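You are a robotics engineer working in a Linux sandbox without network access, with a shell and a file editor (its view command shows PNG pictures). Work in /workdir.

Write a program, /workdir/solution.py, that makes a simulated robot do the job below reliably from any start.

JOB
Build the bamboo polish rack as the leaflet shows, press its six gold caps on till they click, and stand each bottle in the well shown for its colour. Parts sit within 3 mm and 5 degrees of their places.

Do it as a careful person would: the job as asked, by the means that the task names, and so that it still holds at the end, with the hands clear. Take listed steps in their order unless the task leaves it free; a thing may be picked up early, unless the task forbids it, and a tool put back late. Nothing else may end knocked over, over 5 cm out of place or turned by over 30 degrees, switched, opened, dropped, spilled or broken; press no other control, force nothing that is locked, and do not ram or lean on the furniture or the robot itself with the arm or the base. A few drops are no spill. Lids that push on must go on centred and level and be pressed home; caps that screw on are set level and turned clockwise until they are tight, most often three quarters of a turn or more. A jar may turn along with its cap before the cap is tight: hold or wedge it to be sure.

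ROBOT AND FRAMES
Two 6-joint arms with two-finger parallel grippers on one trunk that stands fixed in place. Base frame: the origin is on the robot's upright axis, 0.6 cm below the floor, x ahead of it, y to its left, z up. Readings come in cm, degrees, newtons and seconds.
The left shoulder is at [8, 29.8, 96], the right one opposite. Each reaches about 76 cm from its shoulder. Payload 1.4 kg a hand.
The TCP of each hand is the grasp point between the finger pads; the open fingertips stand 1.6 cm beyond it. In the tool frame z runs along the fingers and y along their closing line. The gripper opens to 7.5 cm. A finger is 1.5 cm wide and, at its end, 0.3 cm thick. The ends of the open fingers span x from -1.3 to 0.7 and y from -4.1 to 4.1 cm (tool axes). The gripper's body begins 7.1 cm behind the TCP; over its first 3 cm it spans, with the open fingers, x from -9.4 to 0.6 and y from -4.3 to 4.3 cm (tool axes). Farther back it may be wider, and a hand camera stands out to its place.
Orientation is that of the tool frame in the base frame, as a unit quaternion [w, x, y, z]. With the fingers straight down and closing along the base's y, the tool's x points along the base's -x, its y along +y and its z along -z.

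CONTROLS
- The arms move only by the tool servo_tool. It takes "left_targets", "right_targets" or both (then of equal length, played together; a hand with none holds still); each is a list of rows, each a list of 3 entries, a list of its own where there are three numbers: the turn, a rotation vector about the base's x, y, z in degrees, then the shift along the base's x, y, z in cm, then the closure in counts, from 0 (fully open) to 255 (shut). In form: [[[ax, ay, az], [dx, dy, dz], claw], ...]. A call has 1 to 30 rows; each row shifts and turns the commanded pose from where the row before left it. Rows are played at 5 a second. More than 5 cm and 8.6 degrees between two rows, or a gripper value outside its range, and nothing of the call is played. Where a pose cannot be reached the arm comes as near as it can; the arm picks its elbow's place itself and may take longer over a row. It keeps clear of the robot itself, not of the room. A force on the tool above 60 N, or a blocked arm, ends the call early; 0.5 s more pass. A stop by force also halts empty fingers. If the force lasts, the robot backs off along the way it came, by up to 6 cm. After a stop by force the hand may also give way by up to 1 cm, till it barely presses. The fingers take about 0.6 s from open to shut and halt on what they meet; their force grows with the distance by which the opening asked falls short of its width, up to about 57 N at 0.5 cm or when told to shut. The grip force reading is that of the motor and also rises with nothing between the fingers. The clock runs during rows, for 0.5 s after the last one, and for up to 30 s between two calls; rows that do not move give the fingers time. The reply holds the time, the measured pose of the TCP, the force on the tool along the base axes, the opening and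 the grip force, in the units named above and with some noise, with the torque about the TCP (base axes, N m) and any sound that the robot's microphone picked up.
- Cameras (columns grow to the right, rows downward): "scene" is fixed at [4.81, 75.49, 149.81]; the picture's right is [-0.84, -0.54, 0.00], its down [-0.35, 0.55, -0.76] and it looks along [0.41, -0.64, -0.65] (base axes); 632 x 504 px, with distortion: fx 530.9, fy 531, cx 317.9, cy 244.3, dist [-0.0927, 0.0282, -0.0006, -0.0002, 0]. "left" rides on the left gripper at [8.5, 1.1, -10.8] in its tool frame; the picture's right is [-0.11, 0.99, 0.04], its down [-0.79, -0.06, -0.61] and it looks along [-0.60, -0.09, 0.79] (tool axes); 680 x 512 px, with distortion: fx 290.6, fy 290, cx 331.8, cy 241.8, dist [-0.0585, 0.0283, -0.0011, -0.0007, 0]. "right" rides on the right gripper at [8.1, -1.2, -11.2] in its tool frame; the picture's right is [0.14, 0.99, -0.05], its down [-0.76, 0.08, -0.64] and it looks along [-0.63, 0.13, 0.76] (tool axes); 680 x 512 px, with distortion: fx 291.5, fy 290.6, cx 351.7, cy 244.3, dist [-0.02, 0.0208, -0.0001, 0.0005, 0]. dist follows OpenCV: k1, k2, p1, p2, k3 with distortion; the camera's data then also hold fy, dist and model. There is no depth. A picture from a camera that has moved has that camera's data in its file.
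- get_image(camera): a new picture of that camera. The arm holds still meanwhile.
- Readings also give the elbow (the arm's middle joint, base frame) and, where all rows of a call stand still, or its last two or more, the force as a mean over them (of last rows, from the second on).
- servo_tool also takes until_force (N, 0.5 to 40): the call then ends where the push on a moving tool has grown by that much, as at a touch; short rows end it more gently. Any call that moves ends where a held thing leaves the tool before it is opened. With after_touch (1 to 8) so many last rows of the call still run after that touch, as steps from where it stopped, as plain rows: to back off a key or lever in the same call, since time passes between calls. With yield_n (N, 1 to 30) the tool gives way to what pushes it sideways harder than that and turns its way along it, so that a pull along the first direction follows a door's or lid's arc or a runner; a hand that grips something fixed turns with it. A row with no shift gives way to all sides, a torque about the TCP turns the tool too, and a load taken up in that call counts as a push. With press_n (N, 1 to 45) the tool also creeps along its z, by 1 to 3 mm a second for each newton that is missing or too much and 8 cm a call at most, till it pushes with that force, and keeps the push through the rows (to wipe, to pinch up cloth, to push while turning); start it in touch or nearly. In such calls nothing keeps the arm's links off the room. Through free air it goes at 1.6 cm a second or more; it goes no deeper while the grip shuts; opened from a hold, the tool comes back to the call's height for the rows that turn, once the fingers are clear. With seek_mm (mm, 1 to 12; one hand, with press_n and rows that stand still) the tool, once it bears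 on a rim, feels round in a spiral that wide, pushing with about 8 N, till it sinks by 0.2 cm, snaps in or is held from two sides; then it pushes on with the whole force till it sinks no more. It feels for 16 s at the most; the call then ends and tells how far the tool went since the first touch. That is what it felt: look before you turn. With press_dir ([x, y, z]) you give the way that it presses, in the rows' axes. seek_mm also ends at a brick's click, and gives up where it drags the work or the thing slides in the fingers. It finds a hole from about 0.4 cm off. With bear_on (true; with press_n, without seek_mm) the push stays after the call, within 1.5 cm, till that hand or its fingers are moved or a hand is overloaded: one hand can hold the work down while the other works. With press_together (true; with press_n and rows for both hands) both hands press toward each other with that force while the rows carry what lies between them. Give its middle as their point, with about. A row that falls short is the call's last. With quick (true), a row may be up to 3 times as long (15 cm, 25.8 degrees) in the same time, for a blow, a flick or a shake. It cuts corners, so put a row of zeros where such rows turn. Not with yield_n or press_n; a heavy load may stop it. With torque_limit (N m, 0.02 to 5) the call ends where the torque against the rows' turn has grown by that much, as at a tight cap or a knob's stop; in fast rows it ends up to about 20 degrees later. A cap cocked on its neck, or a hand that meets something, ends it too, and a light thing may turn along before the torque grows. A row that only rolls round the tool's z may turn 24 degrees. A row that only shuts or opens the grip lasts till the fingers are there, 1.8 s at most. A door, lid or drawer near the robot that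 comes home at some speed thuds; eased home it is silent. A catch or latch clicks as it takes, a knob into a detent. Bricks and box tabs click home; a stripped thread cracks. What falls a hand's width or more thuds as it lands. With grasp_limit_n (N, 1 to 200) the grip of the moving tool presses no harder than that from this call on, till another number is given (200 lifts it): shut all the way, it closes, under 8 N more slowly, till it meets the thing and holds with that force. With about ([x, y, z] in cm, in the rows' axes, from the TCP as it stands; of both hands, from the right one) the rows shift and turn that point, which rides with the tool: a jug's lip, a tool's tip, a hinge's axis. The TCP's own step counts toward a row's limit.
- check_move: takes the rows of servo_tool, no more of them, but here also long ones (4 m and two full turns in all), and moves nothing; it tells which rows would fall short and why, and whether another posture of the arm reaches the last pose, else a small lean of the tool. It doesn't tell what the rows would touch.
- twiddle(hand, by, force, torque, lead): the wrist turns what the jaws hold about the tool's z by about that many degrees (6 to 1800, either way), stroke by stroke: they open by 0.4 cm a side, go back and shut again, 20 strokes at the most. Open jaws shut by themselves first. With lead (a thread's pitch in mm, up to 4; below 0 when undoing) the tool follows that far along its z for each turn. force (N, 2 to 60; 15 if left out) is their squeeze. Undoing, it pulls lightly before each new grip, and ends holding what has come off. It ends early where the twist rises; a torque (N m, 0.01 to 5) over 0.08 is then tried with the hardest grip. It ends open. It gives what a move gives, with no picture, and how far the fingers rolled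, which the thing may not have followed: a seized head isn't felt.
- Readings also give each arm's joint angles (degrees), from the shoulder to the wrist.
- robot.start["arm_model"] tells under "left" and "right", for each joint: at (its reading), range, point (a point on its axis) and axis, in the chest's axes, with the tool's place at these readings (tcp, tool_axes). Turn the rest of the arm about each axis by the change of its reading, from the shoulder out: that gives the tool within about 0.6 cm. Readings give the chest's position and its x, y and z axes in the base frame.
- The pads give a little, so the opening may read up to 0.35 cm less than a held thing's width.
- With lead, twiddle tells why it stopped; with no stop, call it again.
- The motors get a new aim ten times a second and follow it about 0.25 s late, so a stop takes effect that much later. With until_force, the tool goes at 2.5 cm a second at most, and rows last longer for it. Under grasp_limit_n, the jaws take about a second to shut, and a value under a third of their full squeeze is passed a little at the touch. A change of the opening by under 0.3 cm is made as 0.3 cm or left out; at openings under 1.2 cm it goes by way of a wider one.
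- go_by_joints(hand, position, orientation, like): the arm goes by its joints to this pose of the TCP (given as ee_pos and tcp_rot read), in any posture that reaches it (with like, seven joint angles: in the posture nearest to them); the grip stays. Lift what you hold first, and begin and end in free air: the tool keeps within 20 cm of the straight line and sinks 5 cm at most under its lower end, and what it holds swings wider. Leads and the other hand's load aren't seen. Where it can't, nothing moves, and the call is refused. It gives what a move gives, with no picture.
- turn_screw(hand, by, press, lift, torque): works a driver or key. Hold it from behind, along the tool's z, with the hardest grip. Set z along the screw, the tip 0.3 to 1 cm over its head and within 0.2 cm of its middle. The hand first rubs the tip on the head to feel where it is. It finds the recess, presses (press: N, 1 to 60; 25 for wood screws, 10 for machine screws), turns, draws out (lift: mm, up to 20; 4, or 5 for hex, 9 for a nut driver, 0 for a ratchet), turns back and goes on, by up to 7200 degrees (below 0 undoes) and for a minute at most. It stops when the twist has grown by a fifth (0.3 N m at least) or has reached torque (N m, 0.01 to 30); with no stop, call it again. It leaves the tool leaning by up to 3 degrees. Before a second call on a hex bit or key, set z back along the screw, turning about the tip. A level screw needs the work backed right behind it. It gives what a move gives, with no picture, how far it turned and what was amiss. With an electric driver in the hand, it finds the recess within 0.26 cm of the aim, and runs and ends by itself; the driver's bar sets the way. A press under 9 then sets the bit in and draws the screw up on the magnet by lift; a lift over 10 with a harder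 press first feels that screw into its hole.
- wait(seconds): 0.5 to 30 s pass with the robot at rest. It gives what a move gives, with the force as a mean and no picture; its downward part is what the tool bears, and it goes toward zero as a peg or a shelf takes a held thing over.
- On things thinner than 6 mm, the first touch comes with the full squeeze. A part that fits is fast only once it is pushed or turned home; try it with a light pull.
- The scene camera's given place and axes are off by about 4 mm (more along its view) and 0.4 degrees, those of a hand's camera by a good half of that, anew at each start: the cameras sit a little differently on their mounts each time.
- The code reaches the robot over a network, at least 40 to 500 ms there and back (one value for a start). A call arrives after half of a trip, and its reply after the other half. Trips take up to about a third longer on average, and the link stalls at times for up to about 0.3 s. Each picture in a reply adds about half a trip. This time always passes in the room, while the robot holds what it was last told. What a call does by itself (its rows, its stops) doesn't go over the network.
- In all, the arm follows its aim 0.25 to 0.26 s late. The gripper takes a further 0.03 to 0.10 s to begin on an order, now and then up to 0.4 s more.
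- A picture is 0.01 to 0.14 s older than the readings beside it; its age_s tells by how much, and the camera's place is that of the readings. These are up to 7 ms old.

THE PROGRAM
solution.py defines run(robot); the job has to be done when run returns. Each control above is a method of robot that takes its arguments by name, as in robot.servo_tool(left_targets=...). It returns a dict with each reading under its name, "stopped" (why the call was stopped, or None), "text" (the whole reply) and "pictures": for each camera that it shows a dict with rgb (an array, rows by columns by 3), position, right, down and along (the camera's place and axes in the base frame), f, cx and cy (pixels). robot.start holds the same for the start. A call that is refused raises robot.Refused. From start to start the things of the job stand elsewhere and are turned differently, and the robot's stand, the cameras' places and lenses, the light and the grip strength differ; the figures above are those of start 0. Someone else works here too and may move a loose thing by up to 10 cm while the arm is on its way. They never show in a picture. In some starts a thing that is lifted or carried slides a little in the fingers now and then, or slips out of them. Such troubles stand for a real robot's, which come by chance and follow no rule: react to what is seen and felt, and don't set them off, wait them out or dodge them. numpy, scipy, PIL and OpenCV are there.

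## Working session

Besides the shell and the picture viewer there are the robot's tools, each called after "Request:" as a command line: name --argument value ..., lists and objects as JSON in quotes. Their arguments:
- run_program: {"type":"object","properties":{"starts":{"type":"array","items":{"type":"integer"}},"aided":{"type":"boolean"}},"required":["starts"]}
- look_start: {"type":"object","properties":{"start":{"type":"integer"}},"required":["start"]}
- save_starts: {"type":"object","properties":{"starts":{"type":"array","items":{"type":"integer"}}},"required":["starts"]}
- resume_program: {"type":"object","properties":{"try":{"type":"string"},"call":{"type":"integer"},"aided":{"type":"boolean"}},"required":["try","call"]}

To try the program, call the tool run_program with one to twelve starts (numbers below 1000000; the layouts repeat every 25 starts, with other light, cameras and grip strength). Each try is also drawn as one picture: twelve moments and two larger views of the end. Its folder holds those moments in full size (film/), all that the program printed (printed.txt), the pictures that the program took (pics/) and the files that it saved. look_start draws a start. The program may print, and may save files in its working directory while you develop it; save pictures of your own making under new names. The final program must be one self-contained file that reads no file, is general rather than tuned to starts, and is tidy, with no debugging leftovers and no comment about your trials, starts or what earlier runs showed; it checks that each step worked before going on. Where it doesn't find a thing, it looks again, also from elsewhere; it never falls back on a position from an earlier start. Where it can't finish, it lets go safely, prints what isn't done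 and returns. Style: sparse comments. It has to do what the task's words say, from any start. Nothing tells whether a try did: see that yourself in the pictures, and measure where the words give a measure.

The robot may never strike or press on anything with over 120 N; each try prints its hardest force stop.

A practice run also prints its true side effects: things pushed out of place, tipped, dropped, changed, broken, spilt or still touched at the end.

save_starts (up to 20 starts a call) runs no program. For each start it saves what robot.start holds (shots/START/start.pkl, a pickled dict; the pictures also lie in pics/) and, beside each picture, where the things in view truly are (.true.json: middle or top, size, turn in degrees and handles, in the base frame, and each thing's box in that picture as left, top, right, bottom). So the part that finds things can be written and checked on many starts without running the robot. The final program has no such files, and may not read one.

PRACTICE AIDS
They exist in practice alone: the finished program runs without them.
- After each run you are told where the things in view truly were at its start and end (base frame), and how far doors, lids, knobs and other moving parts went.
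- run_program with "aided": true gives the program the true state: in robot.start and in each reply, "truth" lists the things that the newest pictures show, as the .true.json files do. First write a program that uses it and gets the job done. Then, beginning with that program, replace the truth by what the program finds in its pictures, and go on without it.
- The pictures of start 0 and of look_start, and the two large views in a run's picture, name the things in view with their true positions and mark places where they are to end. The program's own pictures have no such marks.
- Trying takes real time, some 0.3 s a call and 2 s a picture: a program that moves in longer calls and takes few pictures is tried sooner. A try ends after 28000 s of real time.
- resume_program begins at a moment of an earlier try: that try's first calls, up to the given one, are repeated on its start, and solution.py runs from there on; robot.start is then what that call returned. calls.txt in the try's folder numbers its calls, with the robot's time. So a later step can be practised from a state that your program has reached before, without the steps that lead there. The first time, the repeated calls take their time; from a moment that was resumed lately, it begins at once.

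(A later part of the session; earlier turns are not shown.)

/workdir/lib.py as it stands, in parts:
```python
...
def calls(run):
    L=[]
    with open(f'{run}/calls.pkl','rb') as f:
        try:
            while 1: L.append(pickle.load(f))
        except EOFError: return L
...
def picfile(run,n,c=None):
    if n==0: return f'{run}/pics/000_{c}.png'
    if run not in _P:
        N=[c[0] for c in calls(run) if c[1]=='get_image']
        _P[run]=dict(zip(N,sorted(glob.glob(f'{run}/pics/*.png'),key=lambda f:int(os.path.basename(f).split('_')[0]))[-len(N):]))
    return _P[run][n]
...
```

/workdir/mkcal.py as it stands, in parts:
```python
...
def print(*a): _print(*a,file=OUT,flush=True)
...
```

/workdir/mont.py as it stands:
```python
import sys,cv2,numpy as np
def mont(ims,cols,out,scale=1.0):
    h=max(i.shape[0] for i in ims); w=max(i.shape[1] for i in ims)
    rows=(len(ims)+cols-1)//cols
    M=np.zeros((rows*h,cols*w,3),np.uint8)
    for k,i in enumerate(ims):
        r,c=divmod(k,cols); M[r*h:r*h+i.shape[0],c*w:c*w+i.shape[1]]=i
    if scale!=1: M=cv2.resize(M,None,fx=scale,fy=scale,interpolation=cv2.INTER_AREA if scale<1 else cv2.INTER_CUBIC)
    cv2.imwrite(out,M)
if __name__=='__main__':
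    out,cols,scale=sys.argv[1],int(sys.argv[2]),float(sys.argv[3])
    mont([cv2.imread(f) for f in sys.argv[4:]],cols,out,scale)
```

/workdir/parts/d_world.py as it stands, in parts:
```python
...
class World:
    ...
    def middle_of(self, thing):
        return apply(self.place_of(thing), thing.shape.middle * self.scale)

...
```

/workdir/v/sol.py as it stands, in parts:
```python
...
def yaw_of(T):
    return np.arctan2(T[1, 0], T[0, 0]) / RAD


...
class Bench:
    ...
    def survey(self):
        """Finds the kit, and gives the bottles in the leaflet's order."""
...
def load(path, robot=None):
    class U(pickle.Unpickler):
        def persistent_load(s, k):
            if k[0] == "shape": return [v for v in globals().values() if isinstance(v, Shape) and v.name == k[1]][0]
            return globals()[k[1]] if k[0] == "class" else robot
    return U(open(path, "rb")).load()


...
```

```bash
cd /workdir && cat parts/e_leaflet.py parts/f_arm.py
```

```text
# ---------------------------------------------------------------- the leaflet

PLAN_CORNERS = np.array([(-1, 1, 0), (1, 1, 0), (1, -1, 0), (-1, -1, 0)]) * (4.1, 3.13, 0)


def brown_quads(view):
    """Corners of four-sided brown patches: top left, top right, bottom right, bottom left."""
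    brown = cv2.morphologyEx((view.paint("wood") > 0).astype(np.uint8), cv2.MORPH_CLOSE, np.ones((3, 3)))
    for contour in cv2.findContours(brown, cv2.RETR_LIST, cv2.CHAIN_APPROX_NONE)[0]:
        if cv2.contourArea(contour) < 500:
            continue
        hull = cv2.convexHull(contour)
        corners = cv2.approxPolyDP(hull, 0.04 * cv2.arcLength(hull, True), True)[:, 0].astype(np.float32)
        if len(corners) != 4 or not 0.9 < cv2.contourArea(contour) / cv2.contourArea(corners) < 1.15:
            continue
        rim = contour[:, 0] + 4 * unit(contour[:, 0] - corners.mean(0))
        if np.mean(view.at(view.paint("wood"), rim) < 0) < 0.93:
            continue
        if cv2.contourArea(corners, True) < 0:
            corners = corners[::-1]
        rise = (unit(view.rays(corners)) @ view.pose[:3, :3].T)[:, 2]
        yield np.roll(corners, -np.argmax(rise + np.roll(rise, -1)), 0)


class Plan:
    """A sighting of the leaflet's view from above: its pose, and the nine colours from the back row to the front."""

    def __init__(self, view, corners):
        square = np.float32([(0, 0), (236, 0), (236, 180), (0, 180)])
        flat = cv2.warpPerspective(view.rgb, cv2.getPerspectiveTransform(corners, square), (237, 181), flags=cv2.INTER_CUBIC)
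        y, x = np.mgrid[-24:25, -24:25]
        radius = np.hypot(x, y)
        rim, wood = np.abs(radius - 15.5) < 2, (np.abs(radius - 22) < 2) & (np.abs(y) < 18)
        red = np.log(flat[..., 0] + 4.0)
        contrast = cv2.filter2D(red, -1, wood / wood.sum() - rim / rim.sum())
        rings, self.tones = [], []
        for row, column in itertools.product((37, 90, 143), (66, 118, 170)):
            window = contrast[row - 6:row + 7, column - 6:column + 7]
            down, right = np.array(np.unravel_index(window.argmax(), window.shape)) - 6 + (row, column)
            rings.append(window.max())
            self.tones.append(tone_of(flat[down - 24:down + 25, right - 24:right + 25][radius < 11].mean(0)) - view.grey)
        self.clarity = min(rings)
        self.pixels = cv2.contourArea(corners)
        _, turn, offset = cv2.solvePnP(PLAN_CORNERS, view.rays(corners)[:, :2].copy(), np.eye(3), None, flags=cv2.SOLVEPNP_IPPE)
        self.pose = view.pose @ pose(cv2.Rodrigues(turn)[0], offset[:, 0])


def tone_of(rgb):
    r, g, b = np.log(np.asarray(rgb, float) + 4)
    return np.array([r - g, g - b, max(r, g, b)])


def find_plans(views):
    plans = [Plan(view, corners) for view in views for corners in brown_quads(view)]
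    plans = [plan for plan in plans if plan.clarity > 0.1 and plan.pose[0, 2] < -0.6 and 1 < plan.pose[2, 3] < 14]
    return sorted(plans, key=lambda plan: -plan.clarity * plan.pixels ** 0.5)


def bottle_tone(world, bottle, views):
    """The colour of a bottle's body, from the side that each view faces."""
    T = world.place_of(bottle)
    placed = [(thing.shape, world.place_of(thing)) for thing in world.standing()]
    around = np.vstack([ring((0, 0, z), 1.4, 24)[:, :3] for z in (1.0, 1.5, 2.0, 2.5)])
    points = apply(T, around * world.scale)
    tones = []
    for view in views:
        eye = view.pose[:3, 3]
        facing = (unit(around * (1, 1, 0)) @ T[:3, :3].T * unit(eye - points)).sum(1) > 0.3
        uv = view.pixels(points[facing & ~world.hidden(points, eye, placed)])
        uv = uv[view.at(view.clear, uv)]
        if len(uv) > 8 and np.linalg.norm(eye - T[:3, 3]) < 55:
            tones.append(tone_of(np.median(view.at(view.rgb, uv), 0)) - view.grey)
    return np.median(tones, 0) if tones else None


def colour_features(tones):
    """Hue and saturation as a point in a disc, and how pale the colour is; alike for print and paint."""
    red, yellow, light = np.array(tones).T
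    rgb = np.exp(np.c_[red, 0 * red, -yellow])
    rgb /= rgb.max(1, keepdims=True)
    hue = unit(np.c_[rgb @ (1, -0.5, -0.5), rgb @ (0, 0.866, -0.866)])
    saturation = 1 - rgb.min(1)
    saturation /= np.median(saturation)
    pale = light + np.log(rgb.mean(1))
    return np.c_[hue * np.minimum(saturation / 0.6, 1)[:, None], 0.4 * saturation, 0.15 * (pale - pale.mean()) / pale.std()]


def match_colours(shown, painted):
    """For each colour on the leaflet, the index of the bottle that has it."""
    cost = ((colour_features(shown)[:, None] - colour_features(painted)) ** 2).sum(2)
    return linear_sum_assignment(cost)[1]


# ---------------------------------------------------------------- moving the arms

STIFFNESS = np.array([80, 80, 80, 10, 10, 10.0])
FULL_OPENING = 7.5
PLATFORM = Shape("platform", 360, {}, [], [((-30, -44, 79), (15.8, 44, 86))])
LEAFLET = Shape("leaflet", 360, {}, [], [((-34, -7, -1), (10, 28, 0))])
WALL = Shape("wall", 360, {}, [], [((0, -20, 0), (100, 0, 80))])


class Trouble(Exception):
    """A step went wrong; the job looks again and has another try."""


def camera_pose(picture):
    u, _, v = np.linalg.svd(np.array([picture["right"], picture["down"], picture["along"]], float).T)
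    return pose(u @ v, picture["position"])


def hand_balls(width, bracket):
    """Balls (x, y, z, radius) in the tool frame that outline fingers, body and camera."""
    balls = []
    for z in (1.5, 1.0, 0.3, -0.4, -1.1, -1.9, -2.7, -3.5, -4.4, -5.3, -6.2):
        far, out = np.interp(-z, (-1.6, 1, 5.3, 7.1), (-0.5, -2.3, -7.1, -8.6)), np.interp(-z, (-1.6, 1, 5.3), (0.3, 0.75, 2.4))
        for x, y in itertools.product(np.linspace(far + 0.1, 0.5, 2 + int(-far / 0.9)), (0.1, out - 0.1)):
            balls += [(x, side * (width / 2 + y), z, 0.1) for side in (-1, 1)]
    body = lattice(np.linspace(-8.4, -0.4, 6), np.linspace(-3.5, 3.5, 5), [-7.3], [1.0])
    motor = lattice([-HAND_OFFSET], [0], (-11, -14, -17), [3.8])
    return np.vstack([balls, body, motor, [(*apply(bracket, (0, 0, -1)), 1.8), (4, 0, -12.5, 1.8)]])


def within_limits(q, margin=0.0):
    return q is not None and np.all(q > LOW_LIMIT + margin) and np.all(q < HIGH_LIMIT - margin)


class Arm:
    def __init__(self, robot, world, hand):
        self.robot, self.world, self.hand = robot, world, hand
        self.held = None
        self.lag = np.zeros(6)
        self.read(robot.start)
        self.command = fk(hand, self.q)
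        self.claw = self.counts(self.width)
        self.home = ik(hand, pose(tool_rot(0, 0), mount_of(hand) + (17, 0, 1)))

    @staticmethod
    def counts(width):
        return int(np.clip(255 * (1 - width / FULL_OPENING), 0, 255))

    def read(self, reply):
        self.reply = reply
        self.q = ik(self.hand, read_pose(reply, self.hand))
        self.width = reply[self.hand + "_grip_width"]

    def tool(self):
        return self.world.tool(self.hand, self.q)

    def play(self, aims, **options):
        """Commands these joint angles, one row each where the step allows it."""
        rows = []
        for q in aims:
            T = fk(self.hand, q)
            turn, step = rotvec(T[:3, :3] @ self.command[:3, :3].T), T[:3, 3] - self.command[:3, 3]
            count = 1 + int(max(np.linalg.norm(turn) / 8.4, np.linalg.norm(step) / 4.8))
            rows += [[(turn / count).tolist(), (step / count).tolist(), self.claw]] * count
            self.command = T
        for first in range(0, len(rows), 30):
            self.read(self.robot.servo_tool(**{self.hand + "_targets": rows[first:first + 30]}, **options))
            if self.reply["stopped"]:
                self.command = fk(self.hand, self.q)
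                raise Trouble(f"the {self.hand} arm was stopped: {self.reply['stopped']}")

    def glide(self, waypoints, pace=1.0, learn=0.3):
        """Moves through free air along straight lines in joint space, easing in and out."""
        corners = np.array([self.q, *waypoints])
        dense = np.vstack([np.linspace(a, b, 8, endpoint=False) for a, b in zip(corners, corners[1:])] + [corners[-1]])
        poses = [fk(self.hand, q) for q in dense]
        steps = np.array([twist_of(inv(A) @ B) for A, B in zip(poses, poses[1:])])
        effort = np.r_[0, np.cumsum(np.maximum(np.linalg.norm(steps[:, :3], axis=1) / 8, np.linalg.norm(steps[:, 3:], axis=1) / 4))]
        count = int(np.ceil(effort[-1] / pace + 1.4))
        speed = np.minimum(1, np.minimum((np.arange(count) + 1) / 2, (count - np.arange(count)) / 3))
        marks = np.cumsum(speed) / speed.sum() * effort[-1]
        self.play(np.array([np.interp(marks, effort, column) for column in dense.T]).T + self.lag)
        miss = corners[-1] - self.q
        if np.abs(miss).max() > 2.5:
            note("resync", self.hand, miss)  # dev
            self.command = fk(self.hand, self.q + self.lag)
        else:
            self.lag = np.clip(self.lag + learn * miss, -2, 2)

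    def joints(self, T):
        q = self.world.joints(self.hand, T)
        if not within_limits(q, -3):
            raise Trouble(f"a pose is out of the {self.hand} arm's reach")
        return q

    def slide(self, T, pace=0.5, learn=0.7):
        """Moves the tool along a straight line."""
        start = self.tool()
        self.glide([self.joints(blend(start, T, share)) for share in (1 / 3, 2 / 3, 1)], pace, learn)

    def pushing(self, T, force, point):
        """The command that holds the tool at T while it exerts this force at a point, given the joints' softness."""
        q = self.joints(T)
        grip = apply(inv(T), point)
        here = apply(self.world.tool(self.hand, q), grip)
        levers = np.array([apply(self.world.tool(self.hand, q + 0.01 * e), grip) - here for e in np.eye(6)]) / RAD
        return q + self.lag + levers @ force / STIFFNESS / RAD

    def grip(self, width, **options):
        if self.counts(width) != self.claw:
            self.claw = self.counts(width)
            self.read(self.robot.servo_tool(**{self.hand + "_targets": [[[0, 0, 0], [0, 0, 0], self.claw]]}, **options))

    def snap(self):
        picture = self.robot.get_image(camera=self.hand)["pictures"][self.hand]
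        self.q = ik(self.hand, camera_pose(picture) @ inv(self.world.brackets[self.hand]))
        return View(self.hand, picture, self.q, self.width)

    def look(self):
        view = self.snap()
        self.world.age(self.held)
        self.world.observe(view)
        saw(self.world, view)  # dev
        return view

    def clearance(self, configurations, width, load=None, ignore=(), extra=(), floor=0.0):
        """For each configuration, the gap between the arm with its load (shape, pose in the tool) and all else."""
        world = self.world
        balls = hand_balls(width, world.bracket(self.hand))
        if load:
            balls = np.vstack([balls, np.c_[apply(load[1], load[0].skin * world.scale), np.zeros(len(load[0].skin))]])
        radii = np.r_[balls[:, 3], 4.0, 4.0, 4.0]
        points = []
        for q in configurations:
            _, fore, _, _, tool = world.stand(self.hand) @ np.array(links(self.hand, q + world.joint_errors(self.hand, q)))
            points.append(np.vstack([apply(tool, balls[:, :3]), apply(fore, np.outer((1, 0.75, 0.5), UP * FOREARM))]))
        points = np.vstack(points)
        radii = np.tile(radii, len(configurations))
        gap = points[:, 2] - radii - floor
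        solids = [(thing.shape, world.place_of(thing), world.scale) for thing in world.standing() if thing not in ignore]
        solids += [(shape, T, world.scale) for shape, T in extra] + [(shape, T, 1.0) for shape, T in world.fixtures()]
        for shape, T, scale in solids:
            near = np.linalg.norm(points - apply(T, shape.middle * scale), axis=1) - radii < shape.radius + 3
            if near.any():
                gap[near] = np.minimum(gap[near], shape.distance(apply(inv(T), points[near]) / scale) * scale - radii[near])
        return np.minimum(gap.reshape(len(configurations), -1).min(1), 3)

    def lifted(self, q, height):
        """A configuration with the hand about that much higher."""
        higher = ik(self.hand, raised(fk(self.hand, q), height))
        if higher is None or higher[2] < LOW_LIMIT[2]:
            swing = height / np.linalg.norm((fk(self.hand, q)[:3, 3] - mount_of(self.hand))[:2]) / RAD
            higher = q + swing * np.array([0, -1, 0, 0.5, 0, 0])
        return np.clip(higher, LOW_LIMIT, HIGH_LIMIT)

    def travel(self, goal):
        """Goes to a configuration, passing over whatever stands between."""
        load = self.held and (self.held.shape, self.held.local)
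        heights = [self.world.tool(self.hand, q)[2, 3] for q in (self.q, goal)]
        ends = self.clearance([self.q, goal], self.width, load)
        best = None
        for level in (0, 11, 15, 19, 23, 27):
            way = [self.q] + [self.lifted(q, level - z) for q, z in zip((self.q, goal), heights) if level > z + 0.5] + [goal]
            samples = np.vstack([np.linspace(a, b, 3 + int(np.abs(b - a).max() / 2.5)) for a, b in zip(way, way[1:])])
            away = np.array([np.abs(samples - end).max(1) for end in (self.q, goal)])
            wanted = np.minimum(2.2, (ends[:, None] - 0.4 + 0.06 * away).min(0))
            spare = (self.clearance(samples, self.width, load) - wanted).min()
            if best is None or spare > best[0]:
                best = spare, way
            if spare >= 0:
                break
        if best[0] < -1.5:
            raise Trouble(f"the {self.hand} arm has no free way")
        self.glide(best[1][1:], 0.85 if self.held else 1.0)

    def park(self):
        if np.abs(self.q - self.home).max() > 3:
            self.travel(self.home)

    def viewpoint(self, target, distance, tilt, swing=0.0, roll=0.0):
        """A free configuration, if there is one, from which the camera sees the target past the fingers."""
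        offset = target - mount_of(self.hand)
        R = tool_rot(np.arctan2(offset[1], offset[0]) / RAD + swing, tilt, roll)
        for farther in (0, 3, 6, 10, 15):
            eye = target - (distance + farther) * R @ (-np.sin(22 * RAD), 0, np.cos(22 * RAD))
            q = self.world.joints(self.hand, pose(R, eye - R @ self.world.bracket(self.hand)[:3, 3]))
            if within_limits(q) and self.clearance([q], self.width, floor=2.0)[0] > 2.5:
                return q
        return None

    def look_at(self, target, ways):
        views = []
        for way in ways:
            q = self.viewpoint(target, *way)
            if q is not None:
                self.travel(q)
                views.append(self.look())
        return views
```

```bash
cd /workdir && cat parts/g_survey.py parts/z_dev.py x_survey.py build.py lib.py ed.py t15.py
```

```text
# ---------------------------------------------------------------- looking over the table

TABLE_AREA = (14, 86, -66, 70)
KIT = {SHELF: 3, SIDE: 2, BOTTLE: 9, CAP: 6}
# Azimuth and heading (both toward the middle), radius and tilt of the hand.
SURVEY = [(3, -25, 28, 0), (5, -20, 42, 18), (8, 75, 40, 0), (14, 5, 43, 20),
          (30, 30, 41, 10), (48, 0, 36, 5), (35, 45, 29, 5), (10, 10, 27, 0)]
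# Distance, tilt, swing and roll of closer looks.
CLOSE_LOOKS = [(27, 0, 0, 55), (28, 22, -40, 0), (28, 25, 0, 0), (28, 22, 40, 0), (27, 0, 0, -55)]


def spots_in(area, step):
    return lattice(np.arange(area[0], area[1], step), np.arange(area[2], area[3], step), [0])


def level(T, height=None):
    return pose(rz(yaw_of(T)), (T[0, 3], T[1, 3], T[2, 3] if height is None else height))


class Bench:
    """The two arms and what they know of the table."""

    def __init__(self, robot):
        start = robot.start
        brackets = {hand: inv(read_pose(start, hand)) @ camera_pose(start["pictures"][hand]) for hand in SIGN}
        self.world = World(brackets, table_height=74.5)
        self.arms = {hand: Arm(robot, self.world, hand) for hand in SIGN}
        self.base = self.room = None

    def use(self, hand):
        """Hands the middle of the table to one arm."""
        for arm in self.arms.values():
            if arm.hand != hand:
                arm.park()
        return self.arms[hand]

    def sweep(self, hand, turn=0.0):
        arm, inward, views = self.use(hand), -SIGN[hand], []
        arm.grip(FULL_OPENING)
        for azimuth, heading, radius, tilt in SURVEY:
            place = mount_of(hand) + rz(inward * (azimuth + turn)) @ (radius, 0, 3)
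            arm.travel(np.clip(ik(hand, pose(tool_rot(inward * (heading - 2 * turn), tilt), place)), LOW_LIMIT, HIGH_LIMIT))
            views.append(arm.snap())
        return views

    def learn_table_colour(self, views):
        spots = lattice(np.arange(32, 52), np.arange(-35, 35), [0])
        for hand in SIGN:
            tones = []
            for view in views:
                if view.hand == hand:
                    self.world.locate(view)
                    uv = view.pixels(spots)
                    tones.append(view.at(view.tones(), uv[view.at(view.clear, uv)]))
            tones, grey = np.vstack(tones), np.zeros(3)
            for tint in (0.3, 0.2, 0.12):
                grey = np.median(tones[np.linalg.norm((tones - grey)[:, :2], axis=1) < tint], 0)
            self.world.grey[hand] = grey
        for view in views:
            self.world.locate(view)

    def find_base(self, views):
        """Finds the base with arms that are not yet calibrated, and calibrates both on it."""
        world, best = self.world, {}
        for view in views:
            world.locate(view)
            for T, score in world.search(BASE, [view], BASE.rests, 1, spots_in((25, 70, -35, 35), 1.0), (3, 3, 4, 1, 1, 1), (0.7, 0.45)):
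                score += 0.5 * view.at(view.clear, view.pixels(apply(T, BASE.skin))).mean()
                if score > best.get(view.hand, [1.3])[0]:
                    best[view.hand] = score, level(T, 0), view
        note("base", [(round(s, 2), T[:3, 3]) for s, T, _ in best.values()])  # dev
        if len(best) < 2:
            return False
        for _, T, first in sorted(best.values(), key=lambda sighting: -sighting[0]):
            self.base = self.base or world.add(BASE, T if T[0, 1] > 0 else T @ pose(rz(180)), on_table(2, 4))
            for view in sorted(views, key=lambda view: np.abs(view.q - first.q).sum()):
                if view.hand == first.hand:
                    world.observe(view)
        return True

    def find_kit(self, views):
        world = self.world
        for shape, count in KIT.items():
            missing = count - len(world.all(shape))
            if not missing:
                continue
            for view in views:
                world.locate(view)
            cells = spots_in(TABLE_AREA, 0.4)
            if not shape.period:
                self.map_table(views)
                cells = cells[self.room_at(cells) > -2.5]
            for T, score in world.search(shape, views, shape.rests[:1], missing, cells):
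                note("found", shape.name, T[:3, 3], round(yaw_of(T)), round(score, 2))  # dev
                thing = world.add(shape, level(T, shape.rests[0][2, 3] * world.scale), on_table(0.3, 2))
                if shape is SIDE:
                    thing.in_holder = True
                    world.loosen(thing, np.array([0.5, 0.5, 0, 0, 0, 0.05]))
            if shape in (SIDE, CAP):
                for view in views:
                    world.observe(view)
        return all(len(world.all(shape)) == count for shape, count in KIT.items())

    def map_table(self, views):
        """For each centimetre of the table, the distance to its edge or to anything that isn't of the kit."""
        world = self.world
        xs, ys = np.arange(*TABLE_AREA[:2]), np.arange(*TABLE_AREA[2:])
        cells = lattice(xs, ys, [0])
        placed = [(thing.shape, world.place_of(thing)) for thing in world.standing()]
        bare, other = np.zeros((2, len(cells)))
        for view in views:
            world.locate(view)
            known = view.cover([apply(inv(view.pose) @ T, hull * world.scale) for shape, T in placed for hull in shape.hulls], 3)
            votes = view.votes("table", cells, ~known)
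            bare, other = bare + (votes > 0), other + (votes < 0)
        free = bare > 0.5 * other
        for shape, T in placed:
            if shape is not SIDE:
                free |= shape.distance(apply(inv(T), cells) / world.scale) < 1.5
        free = np.pad(ndimage.median_filter(free.reshape(len(xs), len(ys)), 3), 1)
        patches = ndimage.label(ndimage.binary_opening(free, np.ones((3, 3))))[0]
        free &= ndimage.binary_dilation(patches == np.bincount(patches[patches > 0]).argmax(), iterations=2)
        self.room = np.where(free, ndimage.distance_transform_edt(free) - 0.5, 0.5 - ndimage.distance_transform_edt(~free))[1:-1, 1:-1]

    def room_at(self, points):
        return ndimage.map_coordinates(self.room, (points[:, :2] - TABLE_AREA[::2]).T, order=1, cval=-5)

    def read_leaflet(self, views):
        """The nine colours that the leaflet shows, or None."""
        furniture = self.world.furniture
        for ways in ([(24, 30), (22, 35, 15), (24, 25, -15)], [(30, 40), (30, 20, 20), (26, 30, -20)]):
            plans = find_plans(views)
            target = plans[0].pose[:3, 3] if plans else self.base.local[:3, 3] + (12, 0, 10)
            self.world.furniture = furniture + [(LEAFLET, plan.pose) for plan in plans[:1]]
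            views = views + self.use("right").look_at(target, ways)
            plans = find_plans(views)[:3]
            if len(plans) == 3 and plans[0].clarity > 0.25:
                break
        self.world.furniture = furniture + [(LEAFLET, plan.pose) for plan in plans[:1]]
        return np.median([plan.tones for plan in plans], 0) if plans else None

    def survey(self):
        """Finds the kit, and gives the bottles in the leaflet's order."""
        world, views = self.world, []
        for turn in (0, 6, -5):
            views = views[-2 * len(SURVEY):] + self.sweep("left", turn) + self.sweep("right", turn)
            keep("sweep", self, views)  # dev
            if not world.grey:
                self.learn_table_colour(views)
            if (self.base or self.find_base(views)) and self.find_kit(views):
                break
        else:
            raise Trouble("the whole kit wasn't found")
        self.map_table(views)
        rightmost = min(apply(thing.local, thing.shape.skin)[:, 1].min() for thing in world.things)
        world.furniture = [(WALL, shift(0, min(-43, rightmost - 7), 0))]
        painted = [bottle_tone(world, bottle, views) for bottle in world.all(BOTTLE)]
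        shown = self.read_leaflet(views)
        if shown is None or any(tone is None for tone in painted):
            raise Trouble("the colours couldn't be read")
        for bottle, tone in zip(world.all(BOTTLE), painted):
            bottle.colour = tone
        for hand in ("right", "left"):
            self.use(hand).look_at(self.base.local[:3, 3], CLOSE_LOOKS)
        self.shown = shown  # dev
        return [world.all(BOTTLE)[k] for k in match_colours(shown, painted)]


# ---------------------------------------------------------------- development only
import os, pickle, time, copy, sys, traceback
np.set_printoptions(precision=2, suppress=True, linewidth=200)
DEV = {"out": None, "n": 0, "t0": time.time(), "draw": True}


def note(*a):
    print(f"[{DEV['n']}]", *[round(float(x), 2) if isinstance(x, (float, np.floating)) else x for x in a], file=DEV["out"], flush=True)


class Recorder:
    def __init__(s, robot, n=0):
        s.robot, s.start, s.Refused = robot, robot.start, robot.Refused
        DEV["out"] = open("out.txt", "w"); DEV["n"] = n; s.log = open("calls.pkl", "wb"); s.put("start", {}, robot.start)
    def put(s, name, kw, r):
        pickle.dump((DEV["n"], name, kw, dict(r, pictures={c: {k: v for k, v in p.items() if k != "rgb"} for c, p in r["pictures"].items()})), s.log); s.log.flush()
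    def __getattr__(s, name):
        def call(**kw):
            DEV["n"] += 1
            r = getattr(s.robot, name)(**kw); s.put(name, kw, r)
            if name != "get_image":
                extra = [l for l in r["text"].split("\n") if l.strip() and not l.startswith(("left_", "right_", "chest", "clock", "left joints", "right joints"))]
                if extra: note("TEXT", extra)
            return r
        return call


class Pick(pickle.Pickler):
    def persistent_id(s, o):
        if isinstance(o, Shape): return ("shape", o.name)
        if isinstance(o, type) and globals().get(o.__name__) is o: return ("class", o.__name__)
        if type(o).__name__ in ("Recorder", "Replay", "Fake"): return ("robot", 0)
    def reducer_override(s, o):
        if isinstance(o, View): return object.__new__, (View,), dict(o.__dict__, cache={})
        return NotImplemented


def load(path, robot=None):
    class U(pickle.Unpickler):
        def persistent_load(s, k):
            if k[0] == "shape": return [v for v in globals().values() if isinstance(v, Shape) and v.name == k[1]][0]
            return globals()[k[1]] if k[0] == "class" else robot
    return U(open(path, "rb")).load()


def keep(tag, *state):
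    if DEV["out"]:
        os.makedirs("state", exist_ok=True)
        with open(f"state/{DEV['n']:03d}_{tag}.pkl", "wb") as f: Pick(f).dump(state)


def overlay(w, view, z=1, mask=False):
    im = view.rgb[..., ::-1].copy()
    if mask: im[cv2.morphologyEx(view.clear.astype(np.uint8), cv2.MORPH_GRADIENT, np.ones((2, 2))) > 0] = (255, 100, 0)
    im = cv2.resize(im, None, fx=z, fy=z, interpolation=cv2.INTER_CUBIC); tool = view.pose @ inv(w.bracket(view.hand))
    th = [t for t in w.things if not t.lost and (t.carrier == view.hand or t.carrier not in SIGN)]
    pl = [(t.shape, w.place_of(t, tool)) for t in th]
    for t, (s, T) in zip(th, pl):
        p, uv, n = w.visible_outline(view, s, T, pl)
        if not len(uv): continue
        d, f = view.find_edges(uv, n, np.full(len(uv), 2.))
        for u, g in zip(uv, f & (abs(d) < 1.2)): cv2.circle(im, tuple((((u + .5) * z - .5) * 16).round().astype(int)), 10, (0, 255, 0) if g else (0, 0, 255), -1, cv2.LINE_AA, 4)
    return im


def saw(w, view):
    bad = [f"{t.shape.name}{w.things.index(t)}:{t.fit:.2f}" for t in w.things if t.fit is not None and (t.fit < 0.4 or t.carrier in SIGN)]
    if bad: note("  fit", *bad)
    if DEV["out"] and DEV["draw"]:
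        os.makedirs("ov", exist_ok=True); cv2.imwrite(f"ov/{DEV['n']:03d}.jpg", overlay(w, view), [1, 88])
def run(robot):
    robot = Recorder(robot); b = Bench(robot); DEV['draw'] = False
    try: order = b.survey(); keep('survey', b, order)
    except Exception: note(traceback.format_exc()); print('FAIL')
    note('time', time.time() - DEV['t0'], time.process_time())
import glob,sys
def source(dev=True):
    s=''.join(open(f).read() for f in sorted(glob.glob('/workdir/parts/[a-y]_*.py')))
    if dev: return s+open('/workdir/parts/z_dev.py').read()
    return ''.join(l for l in s.splitlines(True) if not l.rstrip().endswith('# dev'))
if __name__=='__main__':
    a=sys.argv[1:]
    s=source('final' not in a)
    for x in a:
        if x.endswith('.py'): s+=open(x).read()
        elif '=' in x: s+=x+'\n'
    open('/workdir/solution.py','w').write(s); compile(s,'solution.py','exec'); print(len(s.splitlines()),'lines')
import build,pickle,time,glob,json,os,sys
open('/workdir/v/sol.py','w').write(build.source()); sys.path.insert(0,'/workdir/v')
import sol
from sol import *
from mont import mont
from tab import truth
np.set_printoptions(precision=2,suppress=True,linewidth=170)
def calls(run):
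    L=[]
    with open(f'{run}/calls.pkl','rb') as f:
        try:
            while 1: L.append(pickle.load(f))
        except EOFError: return L
_P={}
def picfile(run,n,c=None):
    if n==0: return f'{run}/pics/000_{c}.png'
    if run not in _P:
        N=[c[0] for c in calls(run) if c[1]=='get_image']
        _P[run]=dict(zip(N,sorted(glob.glob(f'{run}/pics/*.png'),key=lambda f:int(os.path.basename(f).split('_')[0]))[-len(N):]))
    return _P[run][n]
def withpics(run,n,r):
    return dict(r,pictures={c:dict(p,rgb=cv2.imread(picfile(run,n,c))[...,::-1].copy()) for c,p in r['pictures'].items()})
class Replay:
    class Refused(Exception): pass
    def __init__(s,run,n=0):
        s.run=run; s.L={c[0]:c for c in calls(run)}; DEV['n']=n; s.start=withpics(run,n,s.L[n][3]) if n==0 else s.L[n][3]
    def __getattr__(s,name):
        def call(**kw):
            DEV['n']+=1; n,nm,k,r=s.L[DEV['n']]; assert nm==name,(n,nm,name)
            return withpics(s.run,n,r)
        return call
def topmap(b,z=5):
    w=b.world; r=np.clip(b.room,-1,6); im=cv2.resize(np.where(r>0,120+r*15,30).astype(np.uint8),None,fx=z,fy=z,interpolation=0); im=np.dstack([im]*3)
    P=lambda p:((p[:,[1,0]]-(TABLE_AREA[2],TABLE_AREA[0])+.5)*z).astype(np.int32)
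    for sh,T in w.furniture: cv2.polylines(im,[cv2.convexHull(P(apply(T,sh.hulls[0])))],True,(0,0,255))
    for t in w.standing():
        c={'base':(60,150,220),'side':(20,70,140),'shelf':(80,190,240),'cap':(0,255,255),'bottle':(200,0,200)}[t.shape.name]
        for h in t.shape.hulls: cv2.fillConvexPoly(im,cv2.convexHull(P(apply(w.place_of(t),h*w.scale))),c)
    return im[::-1,::-1].copy()
def swatch(tones):
    t=np.array(tones); c=np.exp(np.c_[-t[:,1],0*t[:,0],t[:,0]]); c=c/c.max(1,keepdims=True)*np.exp(t[:,2:])*130
    return cv2.resize(np.clip(c,0,255).astype(np.uint8).reshape(3,3,3),None,fx=25,fy=25,interpolation=0)
import glob
def sub(a,b,n=1):
    F=[f for f in glob.glob('/workdir/parts/*.py') if a in open(f).read()]
    c=sum(open(f).read().count(a) for f in F)
    assert c==n or (n is None and c), (c,a[:80])
    for f in F:
        s=open(f).read(); open(f,'w').write(s.replace(a,b))
def between(a,b,new):
    F=[f for f in glob.glob('/workdir/parts/*.py') if a in open(f).read()]; assert len(F)==1,(F,a)
    s=open(F[0]).read(); assert s.count(a)==1,a; i=s.index(a); j=s.index(b,i+len(a)) if b else len(s)
    open(F[0],'w').write(s[:i]+new+s[j:])
from lib import *
I=[]
for f in sys.argv[1:]:
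    b,o=load(f); im=topmap(b); im[:75,:75]=swatch(b.shown); im[:75,85:160]=swatch([t.colour for t in o]); I.append(im); w=b.world
    print(w.x[:2],w.furniture[0][1][:3,3],w.furniture[0][1][:3,2]); print(np.linalg.norm(colour_features(b.shown)-colour_features([t.colour for t in o]),axis=1))
    for h in SIGN: print(w.x[w.ARM[h]][:22]); 
    print(np.sqrt(np.diag(w.P))[2:24])
mont(I,2,'v/m.png')
```

```bash
cd /workdir && python3 build.py x_survey.py
```

```text
1343 lines
```

Request:
run_program --starts '[0,1,5,18]' --aided true

```text
start 0: the program ran to its end; ended at 72 s after 51 calls; force stops 0; side effects: none; picture: runs/013_start0/film.png
truly, at the start (base frame, cm): rack base middle [52.5, 11.2, 76.0], turned -95.0 degrees; stepped side middle [55.8, 33.6, 80.4], turned 172.0 degrees; stepped side middle [60.8, 32.9, 80.4], turned 172.0 degrees; bamboo shelf middle [39.2, -20.6, 75.7], turned -85.0 degrees; gel polish bottle middle [30.8, 42.7, 78.5], turned -165.0 degrees; gel polish bottle middle [50.8, 44.0, 78.5], turned -157.0 degrees; gel polish bottle middle [38.9, 40.6, 78.5], turned 64.0 degrees; bamboo shelf middle [48.3, -20.8, 75.7], turned -79.0 degrees; gel polish bottle middle [44.3, 26.9, 78.5], turned 14.0 degrees; gel polish bottle middle [38.1, 16.7, 78.5], turned -96.0 degrees; gel polish bottle middle [30.0, 16.4, 78.5], turned -70.0 degrees; bamboo shelf middle [57.1, -18.7, 75.7], turned -88.0 degrees; gel polish bottle middle [33.3, 33.1, 78.5], turned 95.0 degrees; gel polish bottle middle [31.8, 26.7, 78.5], turned -74.0 degrees; gel polish bottle middle [33.7, 13.2, 78.5], turned -72.0 degrees; locking cap middle [62.9, -26.2, 75.9], turned 175.0 degrees
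truly, at the end (base frame, cm): rack base middle [52.5, 11.2, 76.0], turned -95.0 degrees; stepped side middle [55.8, 33.6, 80.4], turned 172.0 degrees; stepped side middle [60.8, 32.9, 80.4], turned 172.0 degrees; bamboo shelf middle [39.2, -20.6, 75.7], turned -85.0 degrees; gel polish bottle middle [30.8, 42.7, 78.5], turned -165.0 degrees; gel polish bottle middle [50.8, 44.0, 78.5], turned -157.0 degrees; gel polish bottle middle [38.9, 40.6, 78.5], turned 64.0 degrees; bamboo shelf middle [48.3, -20.8, 75.7], turned -79.0 degrees; gel polish bottle middle [44.3, 26.9, 78.5], turned 14.0 degrees; gel polish bottle middle [38.1, 16.7, 78.5], turned -96.0 degrees; gel polish bottle middle [30.0, 16.4, 78.5], turned -70.0 degrees; bamboo shelf middle [57.1, -18.7, 75.7], turned -88.0 degrees; gel polish bottle middle [33.3, 33.1, 78.5], turned 95.0 degrees; gel polish bottle middle [31.8, 26.7, 78.5], turned -74.0 degrees; gel polish bottle middle [33.7, 13.2, 78.5], turned -72.0 degrees; locking cap middle [63.9, -13.0, 75.9], turned -94.0 degrees

start 1: the program ran to its end; ended at 83 s after 57 calls; force stops 0; side effects: none; picture: runs/013_start1/film.png
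truly, at the start (base frame, cm): rack base middle [45.7, 0.7, 74.6], turned -83.0 degrees; stepped side middle [49.4, 28.3, 79.1], turned -164.0 degrees; stepped side middle [54.2, 29.6, 79.1], turned -164.0 degrees; bamboo shelf middle [32.1, -25.7, 74.4], turned -81.0 degrees; gel polish bottle middle [30.4, 34.5, 77.2], turned 55.0 degrees; gel polish bottle middle [30.4, 14.8, 77.2], turned 177.0 degrees; gel polish bottle middle [23.0, 19.4, 77.2], turned -110.0 degrees; bamboo shelf middle [41.5, -24.8, 74.4], turned -80.0 degrees; gel polish bottle middle [35.1, 30.7, 77.2], turned -147.0 degrees; gel polish bottle middle [37.9, 23.0, 77.2], turned 145.0 degrees; gel polish bottle middle [25.7, 40.5, 77.2], turned 89.0 degrees; bamboo shelf middle [48.4, -23.7, 74.4], turned -79.0 degrees; gel polish bottle middle [25.0, 24.2, 77.2], turned 152.0 degrees; gel polish bottle middle [32.6, 24.2, 77.2], turned 56.0 degrees; gel polish bottle middle [22.5, 10.4, 77.2], turned -122.0 degrees; locking cap middle [59.9, -35.9, 74.6], turned -13.0 degrees
truly, at the end (base frame, cm): rack base middle [45.7, 0.7, 74.6], turned -83.0 degrees; stepped side middle [49.4, 28.3, 79.1], turned -164.0 degrees; stepped side middle [54.2, 29.6, 79.1], turned -164.0 degrees; bamboo shelf middle [32.1, -25.7, 74.4], turned -81.0 degrees; gel polish bottle middle [30.4, 14.8, 77.2], turned 177.0 degrees; gel polish bottle middle [23.0, 19.4, 77.2], turned -110.0 degrees; bamboo shelf middle [41.5, -24.8, 74.4], turned -80.0 degrees; gel polish bottle middle [35.1, 30.7, 77.2], turned -147.0 degrees; gel polish bottle middle [37.9, 23.0, 77.2], turned 145.0 degrees; bamboo shelf middle [48.4, -23.7, 74.4], turned -79.0 degrees; gel polish bottle middle [25.0, 24.2, 77.2], turned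 152.0 degrees; gel polish bottle middle [32.6, 24.2, 77.2], turned 56.0 degrees; gel polish bottle middle [22.5, 10.4, 77.2], turned -122.0 degrees; locking cap middle [59.9, -35.9, 74.6], turned -13.0 degrees; locking cap middle [50.7, -42.0, 74.6], turned -69.0 degrees; locking cap middle [66.1, -22.2, 74.6], turned -151.0 degrees

start 5: the program ran to its end; ended at 67 s after 45 calls; force stops 0; side effects: none; picture: runs/013_start5/film.png
truly, at the start (base frame, cm): rack base middle [53.5, 11.1, 74.9], turned -70.0 degrees; stepped side middle [57.6, 37.4, 79.3], turned -152.0 degrees; stepped side middle [62.0, 39.6, 79.3], turned -153.0 degrees; bamboo shelf middle [40.4, -24.6, 74.7], turned -90.0 degrees; gel polish bottle middle [36.5, 17.7, 77.4], turned -104.0 degrees; gel polish bottle middle [36.9, 26.2, 77.4], turned -176.0 degrees; gel polish bottle middle [34.2, 46.8, 77.4], turned 2.0 degrees; bamboo shelf middle [51.9, -21.0, 74.7], turned -79.0 degrees; gel polish bottle middle [49.7, 52.0, 77.4], turned -6.0 degrees; gel polish bottle middle [42.0, 39.8, 77.4], turned -124.0 degrees; gel polish bottle middle [35.4, -0.9, 77.4], turned 62.0 degrees; bamboo shelf middle [59.7, -18.7, 74.7], turned -77.0 degrees; gel polish bottle middle [33.4, 21.2, 77.4], turned 41.0 degrees; gel polish bottle middle [38.9, 32.3, 77.4], turned 87.0 degrees; gel polish bottle middle [33.8, 34.0, 77.4], turned 75.0 degrees; locking cap middle [65.2, -30.7, 74.9], turned 131.0 degrees
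truly, at the end (base frame, cm): rack base middle [53.5, 11.1, 74.9], turned -70.0 degrees; stepped side middle [57.6, 37.4, 79.3], turned -152.0 degrees; stepped side middle [62.0, 39.6, 79.3], turned -153.0 degrees; bamboo shelf middle [40.4, -24.6, 74.7], turned -90.0 degrees; gel polish bottle middle [36.5, 17.7, 77.4], turned -104.0 degrees; gel polish bottle middle [36.9, 26.2, 77.4], turned -176.0 degrees; gel polish bottle middle [34.2, 46.8, 77.4], turned 2.0 degrees; bamboo shelf middle [51.9, -21.0, 74.7], turned -79.0 degrees; gel polish bottle middle [49.7, 52.0, 77.4], turned -6.0 degrees; gel polish bottle middle [42.0, 39.8, 77.4], turned -124.0 degrees; gel polish bottle middle [35.4, -0.9, 77.4], turned 62.0 degrees; bamboo shelf middle [59.7, -18.7, 74.7], turned -77.0 degrees; gel polish bottle middle [33.4, 21.2, 77.4], turned 41.0 degrees; gel polish bottle middle [38.9, 32.3, 77.4], turned 87.0 degrees; gel polish bottle middle [33.8, 34.0, 77.4], turned 75.0 degrees; locking cap middle [65.2, -30.7, 74.9], turned 131.0 degrees

start 18: the program ran to its end; ended at 95 s after 51 calls; force stops 0; side effects: none; picture: runs/013_start18/film.png
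truly, at the start (base frame, cm): rack base middle [50.9, 7.4, 75.5], turned -73.0 degrees; stepped side middle [59.0, 34.9, 80.0], turned -154.0 degrees; stepped side middle [63.5, 37.0, 80.0], turned -154.0 degrees; bamboo shelf middle [35.2, -21.5, 75.3], turned -84.0 degrees; gel polish bottle middle [45.5, 23.5, 78.1], turned -50.0 degrees; gel polish bottle middle [45.9, 30.2, 78.1], turned -112.0 degrees; gel polish bottle middle [44.7, 46.0, 78.1], turned 114.0 degrees; bamboo shelf middle [46.1, -20.5, 75.3], turned -92.0 degrees; gel polish bottle middle [33.6, 27.4, 78.1], turned 17.0 degrees; gel polish bottle middle [41.3, 51.9, 78.1], turned -61.0 degrees; gel polish bottle middle [45.7, 36.8, 78.1], turned 59.0 degrees; bamboo shelf middle [54.8, -19.7, 75.3], turned -104.0 degrees; gel polish bottle middle [31.3, 46.0, 78.1], turned 30.0 degrees; gel polish bottle middle [52.5, 47.2, 78.1], turned 9.0 degrees; gel polish bottle middle [51.2, 38.9, 78.1], turned -34.0 degrees; locking cap middle [68.2, -34.1, 75.5], turned -56.0 degrees
truly, at the end (base frame, cm): rack base middle [50.9, 7.4, 75.5], turned -73.0 degrees; stepped side middle [59.0, 34.9, 80.0], turned -154.0 degrees; stepped side middle [63.5, 37.0, 80.0], turned -154.0 degrees; bamboo shelf middle [35.2, -21.5, 75.3], turned -84.0 degrees; gel polish bottle middle [45.5, 23.5, 78.1], turned -50.0 degrees; gel polish bottle middle [45.9, 30.2, 78.1], turned -112.0 degrees; gel polish bottle middle [44.7, 46.0, 78.1], turned 114.0 degrees; bamboo shelf middle [46.1, -20.5, 75.3], turned -92.0 degrees; gel polish bottle middle [41.3, 51.9, 78.1], turned -61.0 degrees; gel polish bottle middle [45.7, 36.8, 78.1], turned 59.0 degrees; bamboo shelf middle [54.8, -19.7, 75.3], turned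 -104.0 degrees; gel polish bottle middle [31.3, 46.0, 78.1], turned 30.0 degrees; gel polish bottle middle [52.5, 47.2, 78.1], turned 9.0 degrees; gel polish bottle middle [51.2, 38.9, 78.1], turned -34.0 degrees; locking cap middle [68.2, -34.1, 75.5], turned -56.0 degrees; locking cap middle [69.2, -28.1, 75.5], turned -72.0 degrees
```

```bash
cd /workdir && for s in 0 1 5 18; do grep -v found runs/013_start$s/out.txt | cut -c1-220 | tail -12; echo; done; python3 t15.py runs/013_start*/state/*survey.pkl
```

```text
[34] base [(np.float64(1.9), array([53.43,  9.24,  0.  ])), (np.float64(1.84), array([54.73, 10.75,  0.  ]))]
[45]   fit base0:0.13 bottle8:0.09 bottle10:0.12 bottle13:0.14 cap15:0.38 cap20:0.31
[51] time 77.21 14.33

[34] base [(np.float64(1.88), array([45.47, -0.45,  0.  ])), (np.float64(1.87), array([44.67,  0.86,  0.  ]))]
[57] time 82.94 14.86

[34] base [(np.float64(1.86), array([54.53,  9.84,  0.  ])), (np.float64(1.78), array([51.24, 10.81,  0.  ]))]
[41]   fit bottle7:0.27
[45] time 67.57 11.6

[34] base [(np.float64(1.9), array([50.83,  8.08,  0.  ])), (np.float64(1.83), array([49.73,  6.38,  0.  ]))]
[51] time 81.66 12.59

[74.94  0.96] [  0. -43.   0.] [0. 0. 1.]
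[0.32 0.34 0.63 0.14 0.46 0.36 0.1  0.19 0.21]
[-0.52 -0.08 -0.17  3.27 -2.92  2.86  0.38  0.43  5.3   4.96  0.1  -0.91 -0.    1.21 -0.72 -0.83  0.13  0.06  0.06  0.02  0.21 -0.11]
[-0.47 -0.32 -0.58  2.35 -2.71 -2.82  0.46  0.35  5.07  4.81 -0.17 -0.23 -0.    0.98 -0.54 -0.46  0.05 -0.02 -0.08  0.08  0.1   0.17]
[0.14 0.27 0.26 0.2  0.07 0.25 0.13 0.29 1.14 2.41 0.07 0.11 0.01 0.1  0.12 0.45 0.05 0.15 0.19 0.06 0.08 0.07]
[73.64  0.96] [  0.   -49.94   0.  ] [0. 0. 1.]
[0.29 0.27 0.57 0.23 0.36 0.23 0.35 0.28 0.14]
[-0.31  0.07 -0.13  1.36 -2.44  0.94  0.39  0.26  3.89  6.   -0.05 -0.79 -0.    0.26 -0.54 -0.46 -0.02 -0.08  0.09 -0.35  0.04  0.03]
[ 0.14 -0.14  0.38 -0.04  0.24  1.05  0.48  0.34  3.81  6.18 -0.13 -0.76  0.    0.21 -0.15 -0.09 -0.05 -0.02 -0.04  0.07  0.08  0.07]
[0.13 0.24 0.23 0.18 0.07 0.25 0.11 0.29 1.13 2.38 0.07 0.11 0.01 0.1  0.11 0.45 0.05 0.16 0.19 0.06 0.08 0.08]
[74.5   0.96] [  0.   -44.65   0.  ] [0. 0. 1.]
[0.27 0.31 0.81 0.21 0.41 0.32 0.13 0.16 0.16]
[ 0.41  0.42 -0.28 -0.54  1.73  0.91  0.34  0.33  3.12  6.38  0.14 -0.98  0.   -0.22  0.31 -0.49  0.02 -0.11 -0.03 -0.13 -0.08  0.23]
[ 0.08  0.25 -0.21 -2.45  1.1  -1.8   0.4   0.3   4.11  5.19  0.   -0.87  0.   -1.15  0.27  0.01 -0.21  0.26  0.14  0.07  0.32 -0.06]
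[0.13 0.29 0.28 0.21 0.08 0.25 0.14 0.29 1.23 2.45 0.07 0.11 0.01 0.11 0.12 0.45 0.06 0.17 0.18 0.06 0.09 0.08]
[73.95  0.94] [  0. -43.   0.] [0. 0. 1.]
[0.24 0.42 0.69 0.33 0.15 0.34 0.32 0.78 0.2 ]
[-0.18  0.18  0.36  1.38 -0.54 -0.38  0.32  0.38  3.92  5.75  0.19 -0.9  -0.    0.77  0.09 -0.28 -0.04 -0.07  0.08 -0.3   0.06 -0.51]
[-0.05 -0.02  0.42 -2.35  0.98  1.12  0.43  0.31  2.37  5.24 -0.16 -0.63 -0.   -0.73  0.14  0.07 -0.1   0.08  0.15 -0.19  0.16 -0.16]
[0.13 0.3  0.27 0.18 0.07 0.25 0.14 0.29 1.18 2.46 0.07 0.11 0.01 0.11 0.12 0.45 0.06 0.14 0.2  0.06 0.08 0.08]
```

View /workdir/v/m.png

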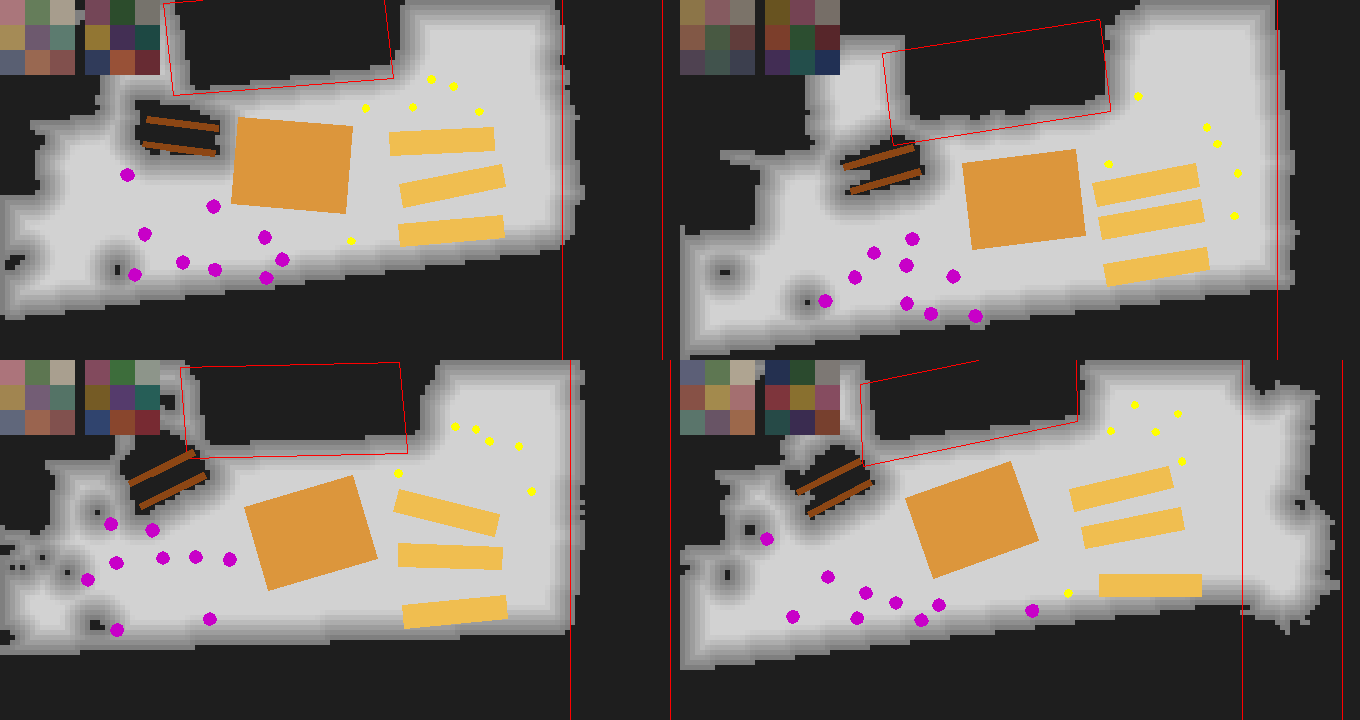

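```bash
cd /workdir && cat tab.py | head -30; cat > t17.py <<'E'
from lib import *
for s in (0,1,5,18):
    run=f'runs/013_start{s}'
    b,o=load(glob.glob(run+'/state/*survey.pkl')[0]); w=b.world
    C=calls(run); tr=C[0][3]['truth']
    t=[x for x in tr if 'base' in x['name']][0]; print(s,t, w.x[:2].round(4).tolist(), np.sqrt(np.diag(w.P))[:2].round(4).tolist(), w.middle_of(b.base), yaw_of(b.base.local))
C=calls('runs/013_start0')
for c in C[40:48]:
    r=c[3]; print(c[0],c[1],r.get('clock'),r.get('right_ee_pos'),r.get('right_joint angles'),[(k,p.get('age_s')) for k,p in r['pictures'].items()])
print(picfile('runs/013_start0',45))
E
python3 t17.py
```

```text
import json,numpy as np,pickle
def truth(s):
    out=[]
    for c in ['scene','left','right']:
        for t in json.load(open(f'shots/{s}/pics/000_{c}.true.json'))['things']:
            if not any(o['name']==t['name'] and o['centre']==t['centre'] for o in out): out.append(t)
    return out
if __name__=='__main__':
  for s in range(25):
    T=truth(s)
    g=lambda n:[t for t in T if t['name']==n]
    b=g('rack base')[0]
    B=np.array([t['centre'] for t in g('gel polish bottle')])
    D=np.linalg.norm(B[:,None]-B[None],axis=2)+100*np.eye(len(B))
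    print(s,'base',b['centre'],b['yaw'],b['size'],'| sides',[(t['centre'][:2],t['yaw']) for t in g('stepped side')],g('stepped side')[0]['size'])
    print('   shelf',[(t['centre'][:2],t['yaw']) for t in g('bamboo shelf')],g('bamboo shelf')[0]['size'],'bot',len(B),B.min(0)[:2],B.max(0)[:2],round(D.min(),1),g('gel polish bottle')[0]['size'],'caps',[(t['centre'][:2],t['size'],t['tilt']) for t in g('locking cap')], set(t['name'] for t in T)-{'rack base','stepped side','bamboo shelf','gel polish bottle','locking cap'})
0 {'name': 'rack base', 'centre': [52.5, 11.2, 76.0], 'size': [22.7, 17.3, 1.6], 'yaw': -95.0, 'tilt': 0, 'foot_top_z': [75.1, 76.8]} [74.936, 0.9644] [0.4442, 0.0011] [52.47 11.09  0.77] -94.76008708252854
1 {'name': 'rack base', 'centre': [45.7, 0.7, 74.6], 'size': [22.8, 17.4, 1.6], 'yaw': -83.0, 'tilt': 0, 'foot_top_z': [73.8, 75.4]} [73.6439, 0.9649] [0.4419, 0.0009] [45.64  0.7   0.79] -82.98117803141135
5 {'name': 'rack base', 'centre': [53.5, 11.1, 74.9], 'size': [22.1, 16.9, 1.6], 'yaw': -70.0, 'tilt': 0, 'foot_top_z': [74.1, 75.7]} [73.9502, 0.9394] [0.445, 0.001] [53.58 11.09  0.76] -70.4445206873268
18 {'name': 'rack base', 'centre': [50.9, 7.4, 75.5], 'size': [22.6, 17.2, 1.6], 'yaw': -73.0, 'tilt': 0, 'foot_top_z': [74.7, 76.4]} [74.496, 0.9601] [0.4436, 0.001] [50.94  7.38  0.78] -73.66695363036042
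40 get_image None None None [('right', 0.091)]
41 servo_tool 59.7 [49.41, 0.47, 92.97] [33.9, 58.6, 0.0, 28.3, 75.3, 76.1, -43.0] []
42 get_image None None None [('right', 0.096)]
43 servo_tool 63.0 [22.81, -29.89, 96.83] [0.2, -13.1, 0.0, 118.8, 74.3, 89.8, 0.0] []
44 servo_tool 65.8 [22.79, -29.93, 96.83] [0.1, -13.0, 0.0, 118.8, 74.4, 89.8, -0.1] []
45 get_image None None None [('left', 0.098)]
46 servo_tool 67.5 [22.8, -29.93, 96.83] [0.1, -13.0, 0.0, 118.8, 74.4, 89.8, -0.1] []
47 get_image None None None [('left', 0.1)]
runs/013_start0/pics/053_left.png
```

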